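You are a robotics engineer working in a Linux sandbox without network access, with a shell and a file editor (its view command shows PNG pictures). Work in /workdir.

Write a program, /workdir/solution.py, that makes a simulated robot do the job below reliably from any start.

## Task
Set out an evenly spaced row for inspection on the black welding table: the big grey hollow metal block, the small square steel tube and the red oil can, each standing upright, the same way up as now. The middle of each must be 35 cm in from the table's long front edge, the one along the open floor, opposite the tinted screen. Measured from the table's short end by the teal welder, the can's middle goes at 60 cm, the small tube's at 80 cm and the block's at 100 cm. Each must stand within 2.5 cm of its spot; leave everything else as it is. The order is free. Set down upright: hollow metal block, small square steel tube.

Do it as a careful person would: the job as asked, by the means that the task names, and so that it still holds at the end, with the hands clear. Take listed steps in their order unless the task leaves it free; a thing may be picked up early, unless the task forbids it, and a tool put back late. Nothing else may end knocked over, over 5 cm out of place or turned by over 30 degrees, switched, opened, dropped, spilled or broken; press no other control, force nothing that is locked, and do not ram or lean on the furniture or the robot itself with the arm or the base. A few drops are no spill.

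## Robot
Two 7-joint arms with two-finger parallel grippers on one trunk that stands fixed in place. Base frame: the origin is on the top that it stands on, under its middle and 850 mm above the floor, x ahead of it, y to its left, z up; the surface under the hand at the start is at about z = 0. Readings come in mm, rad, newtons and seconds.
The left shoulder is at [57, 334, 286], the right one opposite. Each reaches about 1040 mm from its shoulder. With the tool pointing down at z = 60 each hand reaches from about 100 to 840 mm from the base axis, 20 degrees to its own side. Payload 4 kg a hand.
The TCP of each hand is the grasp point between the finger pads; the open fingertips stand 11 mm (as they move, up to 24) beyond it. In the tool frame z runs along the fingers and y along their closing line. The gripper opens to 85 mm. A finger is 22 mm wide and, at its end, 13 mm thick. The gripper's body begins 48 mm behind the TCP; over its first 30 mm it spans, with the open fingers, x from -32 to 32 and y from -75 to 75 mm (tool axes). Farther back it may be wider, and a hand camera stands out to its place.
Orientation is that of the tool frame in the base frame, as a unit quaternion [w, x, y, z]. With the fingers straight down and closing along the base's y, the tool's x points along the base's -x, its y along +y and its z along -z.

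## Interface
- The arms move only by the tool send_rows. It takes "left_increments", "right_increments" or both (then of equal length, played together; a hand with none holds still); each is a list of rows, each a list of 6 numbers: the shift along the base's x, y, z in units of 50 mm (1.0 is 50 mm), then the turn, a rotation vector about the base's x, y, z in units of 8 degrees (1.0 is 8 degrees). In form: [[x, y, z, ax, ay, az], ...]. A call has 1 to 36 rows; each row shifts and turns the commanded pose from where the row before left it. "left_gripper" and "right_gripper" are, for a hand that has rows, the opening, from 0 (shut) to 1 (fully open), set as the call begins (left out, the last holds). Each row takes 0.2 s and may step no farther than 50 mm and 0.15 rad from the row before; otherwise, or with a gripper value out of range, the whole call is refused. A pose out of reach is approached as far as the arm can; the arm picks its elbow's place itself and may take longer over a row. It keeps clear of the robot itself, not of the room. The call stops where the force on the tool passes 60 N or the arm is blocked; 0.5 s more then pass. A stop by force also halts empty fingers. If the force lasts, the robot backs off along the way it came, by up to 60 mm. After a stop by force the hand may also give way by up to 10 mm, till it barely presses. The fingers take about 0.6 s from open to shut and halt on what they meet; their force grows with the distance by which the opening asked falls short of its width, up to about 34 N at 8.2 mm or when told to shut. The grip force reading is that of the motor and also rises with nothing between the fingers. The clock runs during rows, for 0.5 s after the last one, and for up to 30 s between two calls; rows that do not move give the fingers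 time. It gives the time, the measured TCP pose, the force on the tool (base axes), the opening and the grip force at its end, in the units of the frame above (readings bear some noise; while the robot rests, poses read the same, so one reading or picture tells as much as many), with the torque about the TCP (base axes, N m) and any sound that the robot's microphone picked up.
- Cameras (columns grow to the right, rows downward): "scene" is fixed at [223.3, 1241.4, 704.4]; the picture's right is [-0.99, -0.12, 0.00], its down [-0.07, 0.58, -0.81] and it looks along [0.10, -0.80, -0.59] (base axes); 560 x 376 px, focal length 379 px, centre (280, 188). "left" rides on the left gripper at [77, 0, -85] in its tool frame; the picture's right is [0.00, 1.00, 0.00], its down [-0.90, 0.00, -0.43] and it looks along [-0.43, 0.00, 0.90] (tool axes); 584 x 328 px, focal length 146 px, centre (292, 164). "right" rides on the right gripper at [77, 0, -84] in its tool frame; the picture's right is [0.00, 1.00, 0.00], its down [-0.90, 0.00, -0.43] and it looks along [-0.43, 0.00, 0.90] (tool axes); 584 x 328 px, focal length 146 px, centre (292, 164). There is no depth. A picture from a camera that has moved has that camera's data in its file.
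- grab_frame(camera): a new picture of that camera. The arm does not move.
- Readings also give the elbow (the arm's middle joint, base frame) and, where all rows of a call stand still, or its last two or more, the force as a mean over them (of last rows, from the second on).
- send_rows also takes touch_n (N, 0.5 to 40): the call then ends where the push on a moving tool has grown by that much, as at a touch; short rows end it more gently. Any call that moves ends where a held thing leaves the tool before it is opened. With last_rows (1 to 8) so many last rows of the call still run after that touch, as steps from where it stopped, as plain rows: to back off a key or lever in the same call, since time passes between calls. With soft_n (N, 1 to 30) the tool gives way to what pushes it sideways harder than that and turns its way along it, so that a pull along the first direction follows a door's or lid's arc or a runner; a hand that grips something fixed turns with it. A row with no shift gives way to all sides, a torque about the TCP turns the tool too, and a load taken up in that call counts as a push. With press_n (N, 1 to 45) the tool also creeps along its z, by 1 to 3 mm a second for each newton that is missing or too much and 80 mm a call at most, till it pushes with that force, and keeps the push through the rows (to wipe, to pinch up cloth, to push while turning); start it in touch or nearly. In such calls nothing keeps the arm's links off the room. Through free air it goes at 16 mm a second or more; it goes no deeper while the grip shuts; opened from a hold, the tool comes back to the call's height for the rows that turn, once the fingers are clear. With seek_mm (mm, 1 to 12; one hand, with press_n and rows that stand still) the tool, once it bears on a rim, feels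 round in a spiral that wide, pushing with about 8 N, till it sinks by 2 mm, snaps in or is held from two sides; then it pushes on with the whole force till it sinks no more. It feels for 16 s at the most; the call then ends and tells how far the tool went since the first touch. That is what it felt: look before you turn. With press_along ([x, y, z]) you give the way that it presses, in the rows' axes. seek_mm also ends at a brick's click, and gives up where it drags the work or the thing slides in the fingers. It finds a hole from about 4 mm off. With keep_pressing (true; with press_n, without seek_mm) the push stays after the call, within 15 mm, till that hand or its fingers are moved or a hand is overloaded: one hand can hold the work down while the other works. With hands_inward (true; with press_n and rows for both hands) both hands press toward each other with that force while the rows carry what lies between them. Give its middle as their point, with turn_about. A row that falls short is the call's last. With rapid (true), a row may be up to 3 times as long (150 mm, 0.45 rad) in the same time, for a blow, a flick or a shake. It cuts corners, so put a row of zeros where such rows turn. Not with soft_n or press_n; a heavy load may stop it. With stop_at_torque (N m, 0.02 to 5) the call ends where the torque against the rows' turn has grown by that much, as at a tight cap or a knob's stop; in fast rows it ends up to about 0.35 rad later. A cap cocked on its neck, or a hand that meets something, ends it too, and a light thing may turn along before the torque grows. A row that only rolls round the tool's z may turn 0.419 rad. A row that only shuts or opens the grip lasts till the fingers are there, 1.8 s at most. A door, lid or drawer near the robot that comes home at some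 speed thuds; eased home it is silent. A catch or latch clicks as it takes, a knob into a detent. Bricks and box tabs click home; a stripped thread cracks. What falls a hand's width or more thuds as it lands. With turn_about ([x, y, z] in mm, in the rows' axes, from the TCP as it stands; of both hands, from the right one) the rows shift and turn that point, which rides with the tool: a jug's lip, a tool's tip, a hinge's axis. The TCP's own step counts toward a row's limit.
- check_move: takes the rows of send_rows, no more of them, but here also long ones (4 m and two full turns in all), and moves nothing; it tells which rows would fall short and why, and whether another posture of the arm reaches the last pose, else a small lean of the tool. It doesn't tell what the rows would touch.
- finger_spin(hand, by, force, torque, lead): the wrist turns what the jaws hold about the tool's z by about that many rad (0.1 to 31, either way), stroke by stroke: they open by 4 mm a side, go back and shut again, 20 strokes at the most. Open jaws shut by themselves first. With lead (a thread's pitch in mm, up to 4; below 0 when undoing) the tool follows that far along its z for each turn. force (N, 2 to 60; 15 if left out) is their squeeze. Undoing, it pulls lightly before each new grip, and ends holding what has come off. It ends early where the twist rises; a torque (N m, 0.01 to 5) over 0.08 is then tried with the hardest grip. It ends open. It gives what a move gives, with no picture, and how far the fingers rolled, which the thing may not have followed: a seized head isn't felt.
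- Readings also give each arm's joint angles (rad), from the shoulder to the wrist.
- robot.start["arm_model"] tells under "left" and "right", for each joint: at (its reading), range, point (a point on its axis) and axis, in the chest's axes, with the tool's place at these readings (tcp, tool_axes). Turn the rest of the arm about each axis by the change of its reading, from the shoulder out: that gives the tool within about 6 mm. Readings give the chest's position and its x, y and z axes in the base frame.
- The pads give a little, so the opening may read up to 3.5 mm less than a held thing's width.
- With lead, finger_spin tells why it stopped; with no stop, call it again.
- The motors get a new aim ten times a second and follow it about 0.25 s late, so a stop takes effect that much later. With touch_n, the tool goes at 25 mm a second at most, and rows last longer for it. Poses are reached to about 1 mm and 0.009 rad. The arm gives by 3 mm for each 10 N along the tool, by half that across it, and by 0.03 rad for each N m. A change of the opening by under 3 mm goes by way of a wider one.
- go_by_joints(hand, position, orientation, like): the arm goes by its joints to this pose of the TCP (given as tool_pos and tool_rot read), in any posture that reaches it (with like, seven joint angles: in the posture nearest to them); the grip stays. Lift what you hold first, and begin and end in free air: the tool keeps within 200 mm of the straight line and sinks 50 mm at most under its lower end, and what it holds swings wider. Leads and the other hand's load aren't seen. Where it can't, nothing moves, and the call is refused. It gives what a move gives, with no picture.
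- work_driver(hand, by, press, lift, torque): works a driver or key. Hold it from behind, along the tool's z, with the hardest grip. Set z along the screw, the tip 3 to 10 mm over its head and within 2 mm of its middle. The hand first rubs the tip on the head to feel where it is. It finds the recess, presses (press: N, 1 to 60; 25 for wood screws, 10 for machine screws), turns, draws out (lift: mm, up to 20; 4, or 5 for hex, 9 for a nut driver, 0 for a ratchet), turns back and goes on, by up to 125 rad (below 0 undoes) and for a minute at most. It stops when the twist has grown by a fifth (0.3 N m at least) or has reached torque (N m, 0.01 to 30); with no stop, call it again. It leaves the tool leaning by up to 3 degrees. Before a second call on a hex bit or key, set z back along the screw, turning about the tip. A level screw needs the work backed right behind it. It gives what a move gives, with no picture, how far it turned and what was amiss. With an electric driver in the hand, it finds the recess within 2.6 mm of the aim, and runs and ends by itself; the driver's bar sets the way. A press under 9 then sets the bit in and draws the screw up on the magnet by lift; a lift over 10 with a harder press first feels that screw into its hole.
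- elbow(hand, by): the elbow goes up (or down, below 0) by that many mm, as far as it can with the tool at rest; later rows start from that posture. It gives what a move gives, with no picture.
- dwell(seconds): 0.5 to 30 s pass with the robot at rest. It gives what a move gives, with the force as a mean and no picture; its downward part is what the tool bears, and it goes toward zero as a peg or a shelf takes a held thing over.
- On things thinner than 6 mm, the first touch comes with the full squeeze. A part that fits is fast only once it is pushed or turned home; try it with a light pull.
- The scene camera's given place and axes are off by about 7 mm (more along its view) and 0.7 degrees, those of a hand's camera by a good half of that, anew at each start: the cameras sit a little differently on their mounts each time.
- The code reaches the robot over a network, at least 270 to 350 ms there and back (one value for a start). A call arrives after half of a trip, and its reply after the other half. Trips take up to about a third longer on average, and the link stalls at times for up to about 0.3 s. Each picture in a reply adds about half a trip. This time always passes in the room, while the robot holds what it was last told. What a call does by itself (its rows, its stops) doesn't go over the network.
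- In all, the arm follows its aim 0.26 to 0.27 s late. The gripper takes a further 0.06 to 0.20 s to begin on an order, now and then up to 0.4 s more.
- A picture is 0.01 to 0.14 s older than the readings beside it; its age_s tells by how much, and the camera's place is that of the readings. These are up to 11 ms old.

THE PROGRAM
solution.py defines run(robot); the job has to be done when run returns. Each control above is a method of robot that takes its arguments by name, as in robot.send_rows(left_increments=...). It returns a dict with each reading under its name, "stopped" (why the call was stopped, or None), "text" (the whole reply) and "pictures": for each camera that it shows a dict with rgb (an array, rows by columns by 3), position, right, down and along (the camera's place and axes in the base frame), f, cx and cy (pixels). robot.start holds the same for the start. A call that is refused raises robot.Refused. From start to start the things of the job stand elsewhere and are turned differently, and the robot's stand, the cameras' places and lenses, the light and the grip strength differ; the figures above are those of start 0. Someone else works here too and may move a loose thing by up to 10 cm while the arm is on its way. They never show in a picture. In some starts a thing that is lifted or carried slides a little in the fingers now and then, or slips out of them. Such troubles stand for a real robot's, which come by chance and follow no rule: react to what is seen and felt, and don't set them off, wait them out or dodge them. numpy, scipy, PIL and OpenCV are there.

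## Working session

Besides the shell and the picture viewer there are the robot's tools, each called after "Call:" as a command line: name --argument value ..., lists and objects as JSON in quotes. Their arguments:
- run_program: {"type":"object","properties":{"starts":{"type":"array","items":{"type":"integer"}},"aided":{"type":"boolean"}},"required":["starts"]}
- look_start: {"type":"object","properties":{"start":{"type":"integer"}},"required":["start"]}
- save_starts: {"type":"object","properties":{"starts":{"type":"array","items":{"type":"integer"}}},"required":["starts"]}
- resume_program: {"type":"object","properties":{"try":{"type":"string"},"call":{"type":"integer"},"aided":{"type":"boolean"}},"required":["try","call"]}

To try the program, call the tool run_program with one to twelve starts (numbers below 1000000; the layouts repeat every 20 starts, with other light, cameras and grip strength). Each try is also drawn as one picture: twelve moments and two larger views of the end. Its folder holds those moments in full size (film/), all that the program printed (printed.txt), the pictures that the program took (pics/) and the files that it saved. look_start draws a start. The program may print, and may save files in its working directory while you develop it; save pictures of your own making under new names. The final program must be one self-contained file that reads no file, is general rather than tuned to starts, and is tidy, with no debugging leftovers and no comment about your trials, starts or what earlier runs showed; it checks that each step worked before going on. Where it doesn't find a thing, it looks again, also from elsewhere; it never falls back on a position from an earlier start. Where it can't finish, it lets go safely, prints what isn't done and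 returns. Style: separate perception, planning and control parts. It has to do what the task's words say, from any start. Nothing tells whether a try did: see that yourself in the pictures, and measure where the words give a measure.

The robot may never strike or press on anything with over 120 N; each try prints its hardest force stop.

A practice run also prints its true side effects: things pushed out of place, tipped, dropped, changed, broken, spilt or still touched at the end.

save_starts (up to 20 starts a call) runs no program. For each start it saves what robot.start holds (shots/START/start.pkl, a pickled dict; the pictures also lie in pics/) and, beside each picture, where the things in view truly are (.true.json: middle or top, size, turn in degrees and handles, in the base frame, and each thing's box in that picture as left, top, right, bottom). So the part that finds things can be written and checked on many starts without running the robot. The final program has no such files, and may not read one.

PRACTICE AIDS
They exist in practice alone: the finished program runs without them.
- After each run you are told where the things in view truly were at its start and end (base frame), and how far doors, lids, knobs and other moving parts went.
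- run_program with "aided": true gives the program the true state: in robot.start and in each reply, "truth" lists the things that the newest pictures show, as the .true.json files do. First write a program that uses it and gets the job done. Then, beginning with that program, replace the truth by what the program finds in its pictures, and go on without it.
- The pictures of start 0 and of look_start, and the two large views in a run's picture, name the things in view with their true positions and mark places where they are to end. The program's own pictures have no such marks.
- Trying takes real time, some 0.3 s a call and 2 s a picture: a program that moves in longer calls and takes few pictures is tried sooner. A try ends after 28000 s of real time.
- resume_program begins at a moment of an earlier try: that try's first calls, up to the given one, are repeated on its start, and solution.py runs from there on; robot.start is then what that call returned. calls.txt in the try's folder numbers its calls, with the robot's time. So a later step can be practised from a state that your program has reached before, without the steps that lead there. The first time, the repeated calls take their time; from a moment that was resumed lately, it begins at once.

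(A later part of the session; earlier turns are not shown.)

View /workdir/runs/016_start119/film.png

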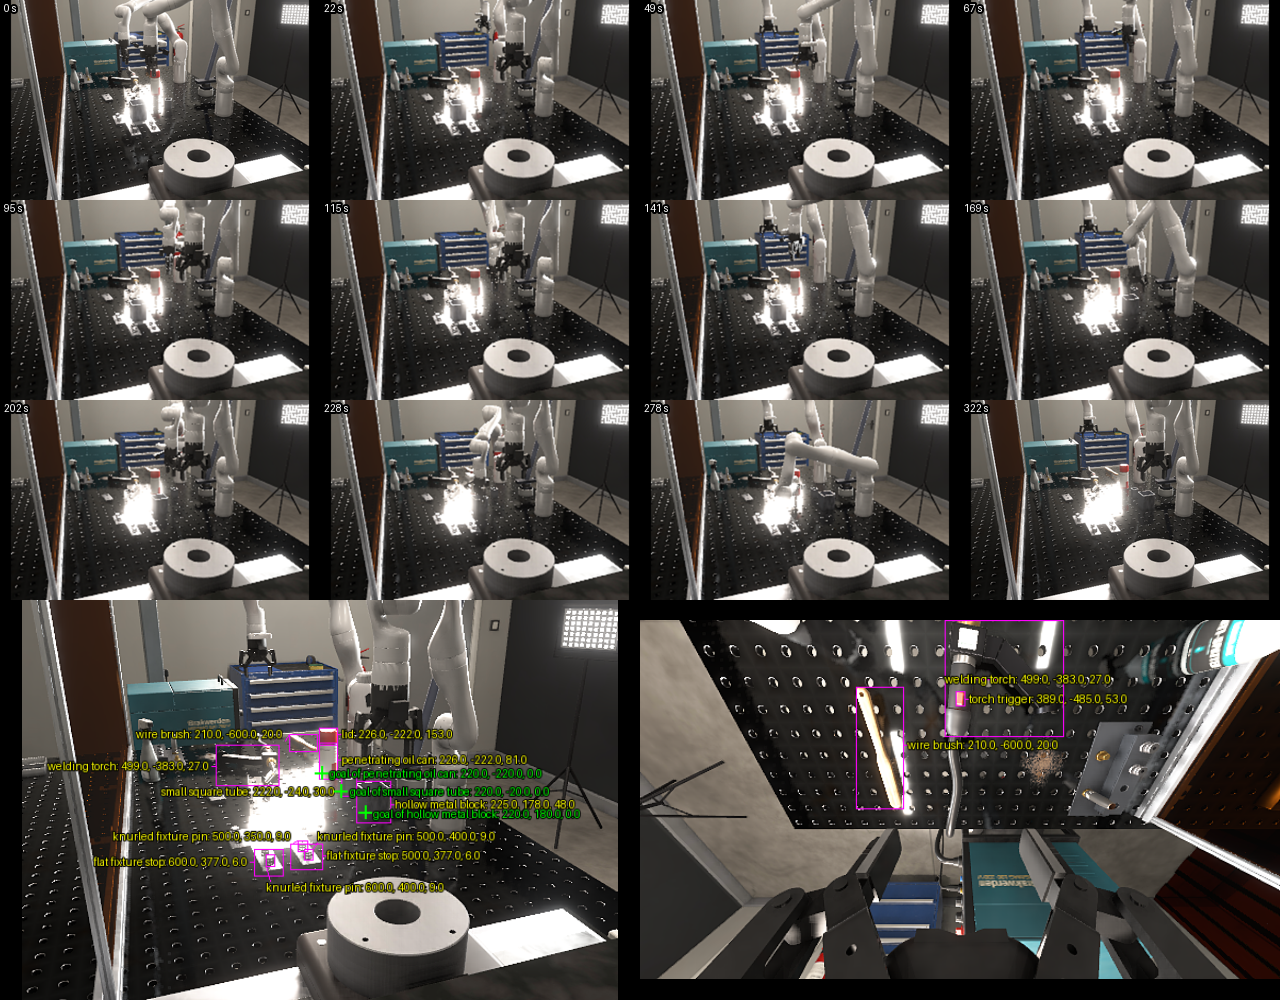

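Call:
run_program --starts '[2000,3101,4202,5303,6404,7505,8606,9707,10808,11909,13012,14116]'

```text
start 2000: the program ran to its end; ended at 226 s after 88 calls; force stops 0; side effects: none; picture: runs/017_start2000/film.png
truly, at the start (base frame, mm): hollow metal block middle [542.0, 241.0, 56.0], turned -90.0 degrees; welding table middle top [250.0, 360.0, 0.0], turned -90.0 degrees; small square tube middle [313.0, 58.0, 30.0], turned 159.0 degrees; penetrating oil can middle [330.0, -110.0, 81.0], turned -90.0 degrees; welding table tool side top [520.0, -440.0, 0.0], turned -90.0 degrees; lid middle [330.0, -110.0, 153.0], turned -90.0 degrees; gas nozzle middle [463.0, -178.0, 27.0], turned -30.0 degrees; knurled fixture pin middle [500.0, 350.0, 9.0], turned -19.0 degrees; steel base plate middle [544.0, 242.0, 4.0], turned -90.0 degrees; flat fixture stop middle [500.0, 378.0, 6.0], turned -90.0 degrees; knurled fixture pin middle [500.0, 400.0, 9.0], turned -90.0 degrees; knurled fixture pin middle [600.0, 350.0, 9.0], turned 18.0 degrees; knurled fixture pin middle [650.0, 250.0, 9.0], turned -16.0 degrees; flat fixture stop middle [600.0, 378.0, 6.0], turned -90.0 degrees; knurled fixture pin middle [600.0, 400.0, 9.0], turned -53.0 degrees; knurled fixture pin middle [650.0, 200.0, 9.0], turned 55.0 degrees
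truly, at the end (base frame, mm): hollow metal block middle [224.0, 178.0, 48.0], turned -90.0 degrees; welding table middle top [250.0, 360.0, 0.0], turned -90.0 degrees; small square tube middle [225.0, -26.0, 30.0], turned -180.0 degrees; penetrating oil can middle [227.0, -225.0, 81.0], turned -91.0 degrees; welding table tool side top [520.0, -440.0, 0.0], turned -90.0 degrees; torch trigger middle [389.0, -485.0, 53.0], slid to -0.0 (shut 0.0, open 3.0); welding torch middle [499.0, -383.0, 27.0], turned -30.0 degrees; wire brush middle [210.0, -600.0, 20.0], turned -85.0 degrees; knurled fixture pin middle [500.0, 400.0, 9.0], turned -90.0 degrees; flat fixture stop middle [500.0, 378.0, 6.0], turned -90.0 degrees; knurled fixture pin middle [500.0, 350.0, 9.0], turned -19.0 degrees; knurled fixture pin middle [600.0, 400.0, 9.0], turned -53.0 degrees; lid middle [227.0, -225.0, 153.0], turned -91.0 degrees; flat fixture stop middle [600.0, 378.0, 6.0], turned -90.0 degrees
truly, parts that move: torch trigger slides from 0 (shut) to 3 (open) mm: -0 at the start, -0 to -0 on the way, -0 at the end
Done: the oil can stands 1 mm from its spot.
Done: the small square tube stands 1 mm from its spot.
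Done: the hollow metal block stands 3 mm from its spot.

start 3101: the program ran to its end; ended at 234 s after 91 calls; force stops 0; side effects: none; picture: runs/017_start3101/film.png
truly, at the start (base frame, mm): hollow metal block middle [543.0, 241.0, 56.0], turned -90.0 degrees; welding table middle top [250.0, 360.0, 0.0], turned -90.0 degrees; small square tube middle [226.0, 85.0, 30.0], turned 71.0 degrees; penetrating oil can middle [389.0, -79.0, 81.0], turned -1.0 degrees; welding table tool side top [520.0, -440.0, 0.0], turned -90.0 degrees; lid middle [389.0, -79.0, 153.0], turned -1.0 degrees; gas nozzle middle [463.0, -178.0, 27.0], turned -30.0 degrees; knurled fixture pin middle [500.0, 350.0, 9.0], turned -19.0 degrees; steel base plate middle [544.0, 242.0, 4.0], turned -90.0 degrees; flat fixture stop middle [657.0, -142.0, 6.0], turned -84.0 degrees; flat fixture stop middle [500.0, 377.0, 6.0], turned -90.0 degrees; knurled fixture pin middle [500.0, 400.0, 9.0], turned -90.0 degrees; knurled fixture pin middle [600.0, 350.0, 9.0], turned 18.0 degrees; knurled fixture pin middle [650.0, 250.0, 9.0], turned -16.0 degrees; knurled fixture pin middle [650.0, 200.0, 9.0], turned 55.0 degrees; flat fixture stop middle [600.0, 377.0, 6.0], turned -90.0 degrees
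truly, at the end (base frame, mm): hollow metal block middle [224.0, 177.0, 48.0], turned -90.0 degrees; welding table middle top [250.0, 360.0, 0.0], turned -90.0 degrees; small square tube middle [224.0, -25.0, 30.0], turned 90.0 degrees; penetrating oil can middle [223.0, -226.0, 81.0], turned -17.0 degrees; welding table tool side top [520.0, -440.0, 0.0], turned -90.0 degrees; torch trigger middle [389.0, -485.0, 53.0], slid to -0.0 (shut 0.0, open 3.0); welding torch middle [499.0, -383.0, 27.0], turned -30.0 degrees; wire brush middle [210.0, -600.0, 20.0], turned -85.0 degrees; knurled fixture pin middle [500.0, 400.0, 9.0], turned -90.0 degrees; flat fixture stop middle [500.0, 377.0, 6.0], turned -90.0 degrees; knurled fixture pin middle [500.0, 350.0, 9.0], turned -19.0 degrees; knurled fixture pin middle [600.0, 400.0, 9.0], turned -53.0 degrees; lid middle [223.0, -226.0, 153.0], turned -17.0 degrees; flat fixture stop middle [600.0, 377.0, 6.0], turned -90.0 degrees
truly, parts that move: torch trigger slides from 0 (shut) to 3 (open) mm: -0 at the start, -0 to -0 on the way, -0 at the end; anti-spatter spray bottle trigger turns from 0 (shut) to 20 (open) degrees: -0 at the start, -0 to -0 on the way, -0 at the end
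Done: the oil can stands 3 mm from its spot.
Done: the small square tube stands 1 mm from its spot.
Done: the hollow metal block stands 1 mm from its spot.

start 4202: the program ran to its end; ended at 237 s after 91 calls; force stops 0; side effects: none; picture: runs/017_start4202/film.png
truly, at the start (base frame, mm): hollow metal block middle [543.0, 241.0, 56.0], turned -90.0 degrees; welding table middle top [250.0, 360.0, 0.0], turned -90.0 degrees; small square tube middle [342.0, 55.0, 30.0], turned -173.0 degrees; penetrating oil can middle [337.0, -77.0, 81.0], turned 85.0 degrees; welding table tool side top [520.0, -440.0, 0.0], turned -90.0 degrees; lid middle [337.0, -77.0, 153.0], turned 85.0 degrees; gas nozzle middle [463.0, -178.0, 27.0], turned -30.0 degrees; steel base plate middle [544.0, 242.0, 4.0], turned -90.0 degrees; knurled fixture pin middle [500.0, 350.0, 9.0], turned -19.0 degrees; flat fixture stop middle [657.0, -142.0, 6.0], turned -84.0 degrees; flat fixture stop middle [500.0, 377.0, 6.0], turned -90.0 degrees; knurled fixture pin middle [650.0, 200.0, 9.0], turned 55.0 degrees; knurled fixture pin middle [500.0, 400.0, 9.0], turned -90.0 degrees; knurled fixture pin middle [650.0, 250.0, 9.0], turned -16.0 degrees; flat fixture stop middle [650.0, 227.0, 6.0], turned -90.0 degrees; knurled fixture pin middle [600.0, 350.0, 9.0], turned 18.0 degrees
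truly, at the end (base frame, mm): hollow metal block middle [223.0, 173.0, 48.0], turned -90.0 degrees; welding table middle top [250.0, 360.0, 0.0], turned -90.0 degrees; small square tube middle [224.0, -28.0, 30.0], turned -180.0 degrees; penetrating oil can middle [225.0, -227.0, 81.0], turned 55.0 degrees; welding table tool side top [520.0, -440.0, 0.0], turned -90.0 degrees; torch trigger middle [389.0, -485.0, 53.0], slid to -0.0 (shut 0.0, open 3.0); welding torch middle [499.0, -383.0, 27.0], turned -30.0 degrees; wire brush middle [210.0, -600.0, 20.0], turned -85.0 degrees; knurled fixture pin middle [500.0, 400.0, 9.0], turned -90.0 degrees; flat fixture stop middle [500.0, 377.0, 6.0], turned -90.0 degrees; knurled fixture pin middle [500.0, 350.0, 9.0], turned -19.0 degrees; knurled fixture pin middle [600.0, 400.0, 9.0], turned -53.0 degrees; flat fixture stop middle [600.0, 377.0, 6.0], turned -90.0 degrees; lid middle [225.0, -227.0, 153.0], turned 55.0 degrees
truly, parts that move: torch trigger slides from 0 (shut) to 3 (open) mm: -0 at the start, -0 to -0 on the way, -0 at the end
Done: the oil can stands 3 mm from its spot.
Done: the small square tube stands 3 mm from its spot.
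Done: the hollow metal block stands 3 mm from its spot.

start 5303: the program ran to its end; ended at 250 s after 95 calls; force stops 0; side effects: none; picture: runs/017_start5303/film.png
truly, at the start (base frame, mm): hollow metal block middle [543.0, 241.0, 56.0], turned -90.0 degrees; welding table middle top [250.0, 360.0, 0.0], turned -90.0 degrees; small square tube middle [353.0, -20.0, 30.0], turned 149.0 degrees; penetrating oil can middle [330.0, -110.0, 81.0], turned -90.0 degrees; welding table tool side top [520.0, -440.0, 0.0], turned -90.0 degrees; lid middle [330.0, -110.0, 153.0], turned -90.0 degrees; gas nozzle middle [463.0, -178.0, 27.0], turned -30.0 degrees; welding torch middle [499.0, -383.0, 27.0], turned -30.0 degrees; flat fixture stop middle [657.0, -142.0, 6.0], turned -84.0 degrees; torch trigger middle [389.0, -485.0, 53.0], slid to -0.0 (shut 0.0, open 3.0); steel base plate middle [544.0, 242.0, 4.0], turned -90.0 degrees; knurled fixture pin middle [500.0, 350.0, 9.0], turned -19.0 degrees; anti-spatter spray bottle trigger middle [834.0, -361.0, 180.0], turned to -0.0 degrees (shut 0.0, open 20.0); knurled fixture pin middle [650.0, 200.0, 9.0], turned 55.0 degrees; knurled fixture pin middle [650.0, 250.0, 9.0], turned -16.0 degrees; flat fixture stop middle [500.0, 377.0, 6.0], turned -90.0 degrees
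truly, at the end (base frame, mm): hollow metal block middle [223.0, 179.0, 48.0], turned -89.0 degrees; welding table middle top [250.0, 360.0, 0.0], turned -90.0 degrees; small square tube middle [225.0, -24.0, 30.0], turned -180.0 degrees; penetrating oil can middle [227.0, -226.0, 81.0], turned -86.0 degrees; welding table tool side top [520.0, -440.0, 0.0], turned -90.0 degrees; torch trigger middle [389.0, -485.0, 53.0], slid to -0.0 (shut 0.0, open 3.0); welding torch middle [499.0, -383.0, 27.0], turned -30.0 degrees; wire brush middle [210.0, -600.0, 20.0], turned -85.0 degrees; knurled fixture pin middle [500.0, 400.0, 9.0], turned -90.0 degrees; flat fixture stop middle [500.0, 377.0, 6.0], turned -90.0 degrees; knurled fixture pin middle [500.0, 350.0, 9.0], turned -19.0 degrees; knurled fixture pin middle [600.0, 400.0, 9.0], turned -53.0 degrees; lid middle [227.0, -226.0, 153.0], turned -86.0 degrees; flat fixture stop middle [600.0, 377.0, 6.0], turned -90.0 degrees
truly, parts that move: torch trigger slides from 0 (shut) to 3 (open) mm: -0 at the start, -0 to -0 on the way, -0 at the end; anti-spatter spray bottle trigger turns from 0 (shut) to 20 (open) degrees: -0 at the start, -0 to -0 on the way, -0 at the end
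Done: the oil can stands 4 mm from its spot.
Done: the small square tube stands 1 mm from its spot.
Done: the hollow metal block stands 2 mm from its spot.

start 6404: the program ran to its end; ended at 313 s after 126 calls; force stops 0; side effects: none; picture: runs/017_start6404/film.png
truly, at the start (base frame, mm): hollow metal block middle [543.0, 241.0, 56.0], turned -90.0 degrees; welding table middle top [250.0, 360.0, 0.0], turned -90.0 degrees; small square tube middle [326.0, 57.0, 30.0], turned 125.0 degrees; penetrating oil can middle [412.0, -82.0, 81.0], turned 180.0 degrees; welding table tool side top [520.0, -440.0, 0.0], turned -90.0 degrees; lid middle [412.0, -82.0, 153.0], turned 180.0 degrees; gas nozzle middle [463.0, -178.0, 27.0], turned -30.0 degrees; knurled fixture pin middle [500.0, 350.0, 9.0], turned -19.0 degrees; steel base plate middle [544.0, 242.0, 4.0], turned -90.0 degrees; flat fixture stop middle [500.0, 377.0, 6.0], turned -90.0 degrees; knurled fixture pin middle [500.0, 400.0, 9.0], turned -90.0 degrees; flat fixture stop middle [657.0, -142.0, 6.0], turned -84.0 degrees; knurled fixture pin middle [600.0, 350.0, 9.0], turned 18.0 degrees; welding torch middle [499.0, -383.0, 27.0], turned -30.0 degrees; knurled fixture pin middle [650.0, 250.0, 9.0], turned -16.0 degrees; knurled fixture pin middle [650.0, 200.0, 9.0], turned 55.0 degrees
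truly, at the end (base frame, mm): hollow metal block middle [226.0, 178.0, 48.0], turned -90.0 degrees; welding table middle top [250.0, 360.0, 0.0], turned -90.0 degrees; small square tube middle [226.0, -24.0, 30.0], turned 90.0 degrees; penetrating oil can middle [224.0, -224.0, 81.0], turned 164.0 degrees; welding table tool side top [520.0, -440.0, 0.0], turned -90.0 degrees; torch trigger middle [389.0, -485.0, 53.0], slid to -0.0 (shut 0.0, open 3.0); welding torch middle [499.0, -383.0, 27.0], turned -30.0 degrees; wire brush middle [210.0, -600.0, 20.0], turned -85.0 degrees; knurled fixture pin middle [500.0, 400.0, 9.0], turned -90.0 degrees; flat fixture stop middle [500.0, 377.0, 6.0], turned -90.0 degrees; knurled fixture pin middle [500.0, 350.0, 9.0], turned -19.0 degrees; knurled fixture pin middle [600.0, 400.0, 9.0], turned -53.0 degrees; lid middle [224.0, -224.0, 153.0], turned 164.0 degrees; flat fixture stop middle [600.0, 377.0, 6.0], turned -90.0 degrees
truly, parts that move: torch trigger slides from 0 (shut) to 3 (open) mm: -0 at the start, -0 to -0 on the way, -0 at the end; anti-spatter spray bottle trigger turns from 0 (shut) to 20 (open) degrees: -0 at the start, -0 to -0 on the way, -0 at the end
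Looking again: the left arm was stopped: stopped in row 7 (left hand): the held thing left the tool; the commanded pose is now the measured one.
Looking again: the left arm was stopped: stopped in row 10 (left hand): the held thing left the tool; the commanded pose is now the measured one.
Done: the oil can stands 2 mm from its spot.
Done: the small square tube stands 1 mm from its spot.
Done: the hollow metal block stands 3 mm from its spot.

start 7505: the program ran to its end; ended at 234 s after 91 calls; force stops 0; side effects: none; picture: runs/017_start7505/film.png
truly, at the start (base frame, mm): hollow metal block middle [543.0, 241.0, 56.0], turned -90.0 degrees; welding table middle top [250.0, 360.0, 0.0], turned -90.0 degrees; small square tube middle [277.0, 47.0, 30.0], turned -140.0 degrees; penetrating oil can middle [200.0, -146.0, 81.0], turned -96.0 degrees; welding table tool side top [520.0, -440.0, 0.0], turned -90.0 degrees; gas nozzle middle [463.0, -178.0, 27.0], turned -30.0 degrees; lid middle [200.0, -146.0, 153.0], turned -96.0 degrees; flat fixture stop middle [657.0, -142.0, 6.0], turned -84.0 degrees; knurled fixture pin middle [500.0, 350.0, 9.0], turned -19.0 degrees; knurled fixture pin middle [500.0, 400.0, 9.0], turned -90.0 degrees; flat fixture stop middle [500.0, 377.0, 6.0], turned -90.0 degrees; knurled fixture pin middle [600.0, 350.0, 9.0], turned 18.0 degrees; steel base plate middle [544.0, 242.0, 4.0], turned -90.0 degrees; knurled fixture pin middle [600.0, 400.0, 9.0], turned -53.0 degrees; flat fixture stop middle [600.0, 377.0, 6.0], turned -90.0 degrees; knurled fixture pin middle [650.0, 250.0, 9.0], turned -16.0 degrees
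truly, at the end (base frame, mm): hollow metal block middle [225.0, 182.0, 48.0], turned -90.0 degrees; welding table middle top [250.0, 360.0, 0.0], turned -90.0 degrees; small square tube middle [226.0, -25.0, 30.0], turned -180.0 degrees; penetrating oil can middle [227.0, -223.0, 81.0], turned -81.0 degrees; welding table tool side top [520.0, -440.0, 0.0], turned -90.0 degrees; torch trigger middle [389.0, -485.0, 53.0], slid to -0.0 (shut 0.0, open 3.0); welding torch middle [499.0, -383.0, 27.0], turned -30.0 degrees; wire brush middle [210.0, -600.0, 20.0], turned -85.0 degrees; knurled fixture pin middle [500.0, 400.0, 9.0], turned -90.0 degrees; flat fixture stop middle [500.0, 377.0, 6.0], turned -90.0 degrees; knurled fixture pin middle [500.0, 350.0, 9.0], turned -19.0 degrees; knurled fixture pin middle [600.0, 400.0, 9.0], turned -53.0 degrees; lid middle [227.0, -223.0, 153.0], turned -81.0 degrees; flat fixture stop middle [600.0, 377.0, 6.0], turned -90.0 degrees
truly, parts that move: torch trigger slides from 0 (shut) to 3 (open) mm: -0 at the start, -0 to -0 on the way, -0 at the end; anti-spatter spray bottle trigger turns from 0 (shut) to 20 (open) degrees: -0 at the start, -0 to -0 on the way, -0 at the end
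Done: the oil can stands 1 mm from its spot.
Done: the small square tube stands 2 mm from its spot.
Done: the hollow metal block stands 4 mm from its spot.

start 8606: the program ran to its end; ended at 506 s after 199 calls; force stops 0; side effects: none; picture: runs/017_start8606/film.png
truly, at the start (base frame, mm): hollow metal block middle [542.0, 241.0, 56.0], turned -90.0 degrees; welding table middle top [250.0, 360.0, 0.0], turned -90.0 degrees; small square tube middle [312.0, 52.0, 30.0], turned 80.0 degrees; penetrating oil can middle [396.0, -72.0, 81.0], turned -100.0 degrees; welding table tool side top [520.0, -440.0, 0.0], turned -90.0 degrees; lid middle [396.0, -72.0, 153.0], turned -100.0 degrees; steel base plate middle [544.0, 242.0, 4.0], turned -90.0 degrees; knurled fixture pin middle [500.0, 350.0, 9.0], turned -19.0 degrees; flat fixture stop middle [500.0, 378.0, 6.0], turned -90.0 degrees; knurled fixture pin middle [650.0, 250.0, 9.0], turned -16.0 degrees; knurled fixture pin middle [600.0, 350.0, 9.0], turned 18.0 degrees; knurled fixture pin middle [650.0, 200.0, 9.0], turned 55.0 degrees; knurled fixture pin middle [500.0, 400.0, 9.0], turned -90.0 degrees; flat fixture stop middle [650.0, 228.0, 6.0], turned -90.0 degrees; gas nozzle middle [463.0, -178.0, 27.0], turned -30.0 degrees; flat fixture stop middle [600.0, 378.0, 6.0], turned -90.0 degrees
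truly, at the end (base frame, mm): hollow metal block middle [220.0, 174.0, 48.0], turned -90.0 degrees; welding table middle top [250.0, 360.0, 0.0], turned -90.0 degrees; small square tube middle [224.0, -24.0, 30.0], turned 90.0 degrees; penetrating oil can middle [225.0, -227.0, 81.0], turned -111.0 degrees; welding table tool side top [520.0, -440.0, 0.0], turned -90.0 degrees; torch trigger middle [389.0, -485.0, 53.0], slid to -0.0 (shut 0.0, open 3.0); welding torch middle [499.0, -383.0, 27.0], turned -30.0 degrees; wire brush middle [210.0, -600.0, 20.0], turned -85.0 degrees; knurled fixture pin middle [500.0, 400.0, 9.0], turned -90.0 degrees; flat fixture stop middle [500.0, 378.0, 6.0], turned -90.0 degrees; knurled fixture pin middle [500.0, 350.0, 9.0], turned -19.0 degrees; knurled fixture pin middle [600.0, 400.0, 9.0], turned -53.0 degrees; lid middle [225.0, -227.0, 153.0], turned -111.0 degrees; flat fixture stop middle [600.0, 378.0, 6.0], turned -90.0 degrees
truly, parts that move: torch trigger slides from 0 (shut) to 3 (open) mm: -0 at the start, -0 to -0 on the way, -0 at the end; anti-spatter spray bottle trigger turns from 0 (shut) to 20 (open) degrees: -0 at the start, -0 to -0 on the way, -0 at the end
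Looking again: the small square tube slipped out.
Looking again: the small square tube slipped out.
Looking again: the left arm was stopped: stopped in row 10 (left hand): the held thing left the tool; the commanded pose is now the measured one.
Looking again: the hollow metal block slipped out.
Looking again: the hollow metal block slipped out.
Looking again: the right arm was stopped: stopped in row 6 (right hand): the held thing left the tool; the commanded pose is now the measured one.
Done: the oil can stands 3 mm from its spot.
Done: the small square tube stands 2 mm from its spot.
Done: the hollow metal block stands 4 mm from its spot.

start 9707: the program ran to its end; ended at 247 s after 95 calls; force stops 0; side effects: none; picture: runs/017_start9707/film.png
truly, at the start (base frame, mm): hollow metal block middle [543.0, 191.0, 56.0], turned -90.0 degrees; welding table middle top [250.0, 310.0, 0.0], turned -90.0 degrees; small square tube middle [336.0, 9.0, 30.0], turned 112.0 degrees; penetrating oil can middle [363.0, -131.0, 81.0], turned -91.0 degrees; welding table tool side top [520.0, -490.0, 0.0], turned -90.0 degrees; lid middle [363.0, -131.0, 153.0], turned -91.0 degrees; gas nozzle middle [463.0, -228.0, 27.0], turned -30.0 degrees; steel base plate middle [544.0, 192.0, 4.0], turned -90.0 degrees; knurled fixture pin middle [500.0, 300.0, 9.0], turned -19.0 degrees; knurled fixture pin middle [650.0, 150.0, 9.0], turned 55.0 degrees; knurled fixture pin middle [650.0, 200.0, 9.0], turned -16.0 degrees; flat fixture stop middle [650.0, 177.0, 6.0], turned -90.0 degrees; flat fixture stop middle [500.0, 327.0, 6.0], turned -90.0 degrees; knurled fixture pin middle [500.0, 350.0, 9.0], turned -90.0 degrees; knurled fixture pin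 middle [600.0, 300.0, 9.0], turned 18.0 degrees; flat fixture stop middle [600.0, 327.0, 6.0], turned -90.0 degrees
truly, at the end (base frame, mm): hollow metal block middle [224.0, 126.0, 48.0], turned -90.0 degrees; welding table middle top [250.0, 310.0, 0.0], turned -90.0 degrees; small square tube middle [224.0, -75.0, 30.0], turned 90.0 degrees; penetrating oil can middle [222.0, -273.0, 81.0], turned -107.0 degrees; welding table tool side top [520.0, -490.0, 0.0], turned -90.0 degrees; torch trigger middle [389.0, -535.0, 53.0], slid to -0.0 (shut 0.0, open 3.0); welding torch middle [499.0, -433.0, 27.0], turned -30.0 degrees; wire brush middle [210.0, -650.0, 20.0], turned -85.0 degrees; lid middle [222.0, -273.0, 153.0], turned -107.0 degrees; knurled fixture pin middle [500.0, 350.0, 9.0], turned -90.0 degrees; flat fixture stop middle [500.0, 327.0, 6.0], turned -90.0 degrees; axis carriage middle [561.0, 980.0, 171.0], slid to 0.0 (shut 0.0, open 1300.0)
truly, parts that move: axis carriage slides from 0 (shut) to 1300 (open) mm: 0 at the start, 0 to 0 on the way, 0 at the end; torch trigger slides from 0 (shut) to 3 (open) mm: -0 at the start, -0 to -0 on the way, -0 at the end; anti-spatter spray bottle trigger turns from 0 (shut) to 20 (open) degrees: -0 at the start, -0 to -0 on the way, -0 at the end
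Done: the oil can stands 5 mm from its spot.
Done: the small square tube stands 1 mm from its spot.
Done: the hollow metal block stands 1 mm from its spot.

start 10808: the program ran to its end; ended at 256 s after 94 calls; force stops 0; side effects: none; picture: runs/017_start10808/film.png
truly, at the start (base frame, mm): hollow metal block middle [543.0, 291.0, 56.0], turned -90.0 degrees; welding table middle top [250.0, 410.0, 0.0], turned -90.0 degrees; small square tube middle [340.0, 49.0, 30.0], turned 164.0 degrees; penetrating oil can middle [330.0, -60.0, 81.0], turned -90.0 degrees; welding table tool side top [520.0, -390.0, 0.0], turned -90.0 degrees; lid middle [330.0, -60.0, 153.0], turned -90.0 degrees; knurled fixture pin middle [500.0, 400.0, 9.0], turned -19.0 degrees; knurled fixture pin middle [500.0, 450.0, 9.0], turned -90.0 degrees; flat fixture stop middle [500.0, 427.0, 6.0], turned -90.0 degrees; steel base plate middle [544.0, 292.0, 4.0], turned -90.0 degrees; knurled fixture pin middle [600.0, 400.0, 9.0], turned 18.0 degrees; knurled fixture pin middle [600.0, 450.0, 9.0], turned -53.0 degrees; flat fixture stop middle [600.0, 427.0, 6.0], turned -90.0 degrees; gas nozzle middle [463.0, -128.0, 27.0], turned -30.0 degrees; knurled fixture pin middle [650.0, 300.0, 9.0], turned -16.0 degrees; flat fixture stop middle [650.0, 277.0, 6.0], turned -90.0 degrees
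truly, at the end (base frame, mm): hollow metal block middle [222.0, 225.0, 48.0], turned -15.0 degrees; welding table middle top [250.0, 410.0, 0.0], turned -90.0 degrees; small square tube middle [224.0, 29.0, 30.0], turned 180.0 degrees; penetrating oil can middle [223.0, -176.0, 81.0], turned -107.0 degrees; welding table tool side top [520.0, -390.0, 0.0], turned -90.0 degrees; torch trigger middle [389.0, -435.0, 53.0], slid to -0.0 (shut 0.0, open 3.0); wire brush middle [210.0, -550.0, 20.0], turned -85.0 degrees; knurled fixture pin middle [500.0, 450.0, 9.0], turned -90.0 degrees; welding torch middle [499.0, -333.0, 27.0], turned -30.0 degrees; flat fixture stop middle [500.0, 427.0, 6.0], turned -90.0 degrees; knurled fixture pin middle [500.0, 400.0, 9.0], turned -19.0 degrees; knurled fixture pin middle [600.0, 450.0, 9.0], turned -53.0 degrees; flat fixture stop middle [600.0, 427.0, 6.0], turned -90.0 degrees; knurled fixture pin middle [600.0, 400.0, 9.0], turned 18.0 degrees; spare gas nozzle middle [738.0, -650.0, 48.0], turned -90.0 degrees
truly, parts that move: torch trigger slides from 0 (shut) to 3 (open) mm: -0 at the start, -0 to -0 on the way, -0 at the end; anti-spatter spray bottle trigger turns from 0 (shut) to 20 (open) degrees: -0 at the start, -0 to -0 on the way, -0 at the end
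Done: the oil can stands 3 mm from its spot.
Done: the small square tube stands 5 mm from its spot.
Done: the hollow metal block stands 2 mm from its spot.

start 11909: the program ran to its end; ended at 229 s after 90 calls; force stops 0; side effects: none; picture: runs/017_start11909/film.png
truly, at the start (base frame, mm): hollow metal block middle [592.0, 291.0, 56.0], turned -90.0 degrees; welding table middle top [300.0, 410.0, 0.0], turned -90.0 degrees; small square tube middle [402.0, 71.0, 30.0], turned -91.0 degrees; penetrating oil can middle [380.0, -60.0, 81.0], turned -90.0 degrees; welding table tool side top [570.0, -390.0, 0.0], turned -90.0 degrees; lid middle [380.0, -60.0, 153.0], turned -90.0 degrees; gas nozzle middle [513.0, -128.0, 27.0], turned -30.0 degrees; steel base plate middle [594.0, 292.0, 4.0], turned -90.0 degrees; knurled fixture pin middle [550.0, 400.0, 9.0], turned -19.0 degrees; flat fixture stop middle [707.0, -92.0, 6.0], turned -84.0 degrees; flat fixture stop middle [550.0, 428.0, 6.0], turned -90.0 degrees; knurled fixture pin middle [550.0, 450.0, 9.0], turned -90.0 degrees; knurled fixture pin middle [650.0, 400.0, 9.0], turned 18.0 degrees; knurled fixture pin middle [700.0, 250.0, 9.0], turned 55.0 degrees; knurled fixture pin middle [700.0, 300.0, 9.0], turned -16.0 degrees; flat fixture stop middle [700.0, 278.0, 6.0], turned -90.0 degrees
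truly, at the end (base frame, mm): hollow metal block middle [275.0, 225.0, 48.0], turned -90.0 degrees; welding table middle top [300.0, 410.0, 0.0], turned -90.0 degrees; small square tube middle [277.0, 26.0, 30.0], turned -90.0 degrees; penetrating oil can middle [277.0, -175.0, 81.0], turned -106.0 degrees; welding table tool side top [570.0, -390.0, 0.0], turned -90.0 degrees; torch trigger middle [439.0, -435.0, 53.0], slid to -0.0 (shut 0.0, open 3.0); wire brush middle [260.0, -550.0, 20.0], turned -85.0 degrees; welding torch middle [549.0, -333.0, 27.0], turned -30.0 degrees; knurled fixture pin middle [550.0, 450.0, 9.0], turned -90.0 degrees; flat fixture stop middle [550.0, 428.0, 6.0], turned -90.0 degrees; knurled fixture pin middle [550.0, 400.0, 9.0], turned -19.0 degrees; knurled fixture pin middle [650.0, 450.0, 9.0], turned -53.0 degrees; flat fixture stop middle [650.0, 428.0, 6.0], turned -90.0 degrees
truly, parts that move: torch trigger slides from 0 (shut) to 3 (open) mm: -0 at the start, -0 to -0 on the way, -0 at the end; anti-spatter spray bottle trigger turns from 0 (shut) to 20 (open) degrees: -0 at the start, -0 to -0 on the way, -0 at the end
Done: the oil can stands 2 mm from its spot.
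Done: the small square tube stands 1 mm from its spot.
Done: the hollow metal block stands 2 mm from its spot.

start 13012: the program ran to its end; ended at 246 s after 94 calls; force stops 0; side effects: none; picture: runs/017_start13012/film.png
truly, at the start (base frame, mm): hollow metal block middle [542.0, 191.0, 56.0], turned -90.0 degrees; welding table middle top [250.0, 310.0, 0.0], turned -90.0 degrees; small square tube middle [365.0, -117.0, 30.0], turned 180.0 degrees; penetrating oil can middle [168.0, -137.0, 81.0], turned -89.0 degrees; welding table tool side top [520.0, -490.0, 0.0], turned -90.0 degrees; gas nozzle middle [463.0, -228.0, 27.0], turned -30.0 degrees; welding torch middle [499.0, -433.0, 27.0], turned -30.0 degrees; flat fixture stop middle [657.0, -192.0, 6.0], turned -84.0 degrees; torch trigger middle [389.0, -535.0, 53.0], slid to -0.0 (shut 0.0, open 3.0); lid middle [168.0, -137.0, 153.0], turned -89.0 degrees; steel base plate middle [544.0, 192.0, 4.0], turned -90.0 degrees; knurled fixture pin middle [500.0, 300.0, 9.0], turned -19.0 degrees; knurled fixture pin middle [650.0, 150.0, 9.0], turned 55.0 degrees; knurled fixture pin middle [650.0, 200.0, 9.0], turned -16.0 degrees; flat fixture stop middle [500.0, 328.0, 6.0], turned -90.0 degrees; flat fixture stop middle [650.0, 178.0, 6.0], turned -90.0 degrees
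truly, at the end (base frame, mm): hollow metal block middle [224.0, 125.0, 48.0], turned -90.0 degrees; welding table middle top [250.0, 310.0, 0.0], turned -90.0 degrees; small square tube middle [224.0, -74.0, 30.0], turned -180.0 degrees; penetrating oil can middle [225.0, -274.0, 81.0], turned -59.0 degrees; welding table tool side top [520.0, -490.0, 0.0], turned -90.0 degrees; torch trigger middle [389.0, -535.0, 53.0], slid to -0.0 (shut 0.0, open 3.0); welding torch middle [499.0, -433.0, 27.0], turned -30.0 degrees; wire brush middle [210.0, -650.0, 20.0], turned -85.0 degrees; lid middle [225.0, -274.0, 153.0], turned -59.0 degrees; knurled fixture pin middle [500.0, 350.0, 9.0], turned -90.0 degrees; flat fixture stop middle [500.0, 328.0, 6.0], turned -90.0 degrees; axis carriage middle [561.0, 980.0, 171.0], slid to 0.0 (shut 0.0, open 1300.0)
truly, parts that move: torch trigger slides from 0 (shut) to 3 (open) mm: -0 at the start, -0 to -0 on the way, -0 at the end; anti-spatter spray bottle trigger turns from 0 (shut) to 20 (open) degrees: -0 at the start, -0 to -0 on the way, -0 at the end; axis carriage slides from 0 (shut) to 1300 (open) mm: 0 at the start, 0 to 0 on the way, 0 at the end
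Done: the oil can stands 1 mm from its spot.
Done: the small square tube stands 1 mm from its spot.
Done: the hollow metal block stands 1 mm from its spot.

start 14116: the program ran to its end; ended at 228 s after 90 calls; force stops 0; side effects: none; picture: runs/017_start14116/film.png
truly, at the start (base frame, mm): hollow metal block middle [543.0, 241.0, 56.0], turned -90.0 degrees; welding table middle top [250.0, 360.0, 0.0], turned -90.0 degrees; small square tube middle [229.0, 100.0, 30.0], turned -15.0 degrees; penetrating oil can middle [199.0, -155.0, 81.0], turned 10.0 degrees; welding table tool side top [520.0, -440.0, 0.0], turned -90.0 degrees; gas nozzle middle [463.0, -178.0, 27.0], turned -30.0 degrees; lid middle [199.0, -155.0, 153.0], turned 10.0 degrees; flat fixture stop middle [657.0, -142.0, 6.0], turned -84.0 degrees; knurled fixture pin middle [500.0, 350.0, 9.0], turned -19.0 degrees; flat fixture stop middle [500.0, 377.0, 6.0], turned -90.0 degrees; knurled fixture pin middle [500.0, 400.0, 9.0], turned -90.0 degrees; steel base plate middle [544.0, 242.0, 4.0], turned -90.0 degrees; knurled fixture pin middle [600.0, 350.0, 9.0], turned 18.0 degrees; welding torch middle [499.0, -383.0, 27.0], turned -30.0 degrees; flat fixture stop middle [600.0, 377.0, 6.0], turned -90.0 degrees; knurled fixture pin middle [600.0, 400.0, 9.0], turned -53.0 degrees
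truly, at the end (base frame, mm): hollow metal block middle [225.0, 176.0, 48.0], turned -90.0 degrees; welding table middle top [250.0, 360.0, 0.0], turned -90.0 degrees; small square tube middle [225.0, -23.0, 30.0], turned -1.0 degrees; penetrating oil can middle [222.0, -228.0, 81.0], turned 11.0 degrees; welding table tool side top [520.0, -440.0, 0.0], turned -90.0 degrees; torch trigger middle [389.0, -485.0, 53.0], slid to -0.0 (shut 0.0, open 3.0); welding torch middle [499.0, -383.0, 27.0], turned -30.0 degrees; wire brush middle [210.0, -600.0, 20.0], turned -85.0 degrees; knurled fixture pin middle [500.0, 400.0, 9.0], turned -90.0 degrees; flat fixture stop middle [500.0, 377.0, 6.0], turned -90.0 degrees; knurled fixture pin middle [500.0, 350.0, 9.0], turned -19.0 degrees; knurled fixture pin middle [600.0, 400.0, 9.0], turned -53.0 degrees; lid middle [222.0, -228.0, 153.0], turned 11.0 degrees; flat fixture stop middle [600.0, 377.0, 6.0], turned -90.0 degrees
truly, parts that move: torch trigger slides from 0 (shut) to 3 (open) mm: -0 at the start, -0 to -0 on the way, -0 at the end
Done: the oil can stands 6 mm from its spot.
Done: the small square tube stands 1 mm from its spot.
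Done: the hollow metal block stands 1 mm from its spot.
```

```bash
cd /workdir && md5sum solution.py dev/final_v2.py && python3 -m py_compile solution.py && wc -l solution.py && grep -nE "open\(|truth|pickle|np\.load|imread|imwrite|\.save\(" solution.py || echo "no file access or aid use"
```

```text
8c5fbfae1f50ce4e4fafbb675dfff4a6  solution.py
8c5fbfae1f50ce4e4fafbb675dfff4a6  dev/final_v2.py
1107 solution.py
no file access or aid use
```

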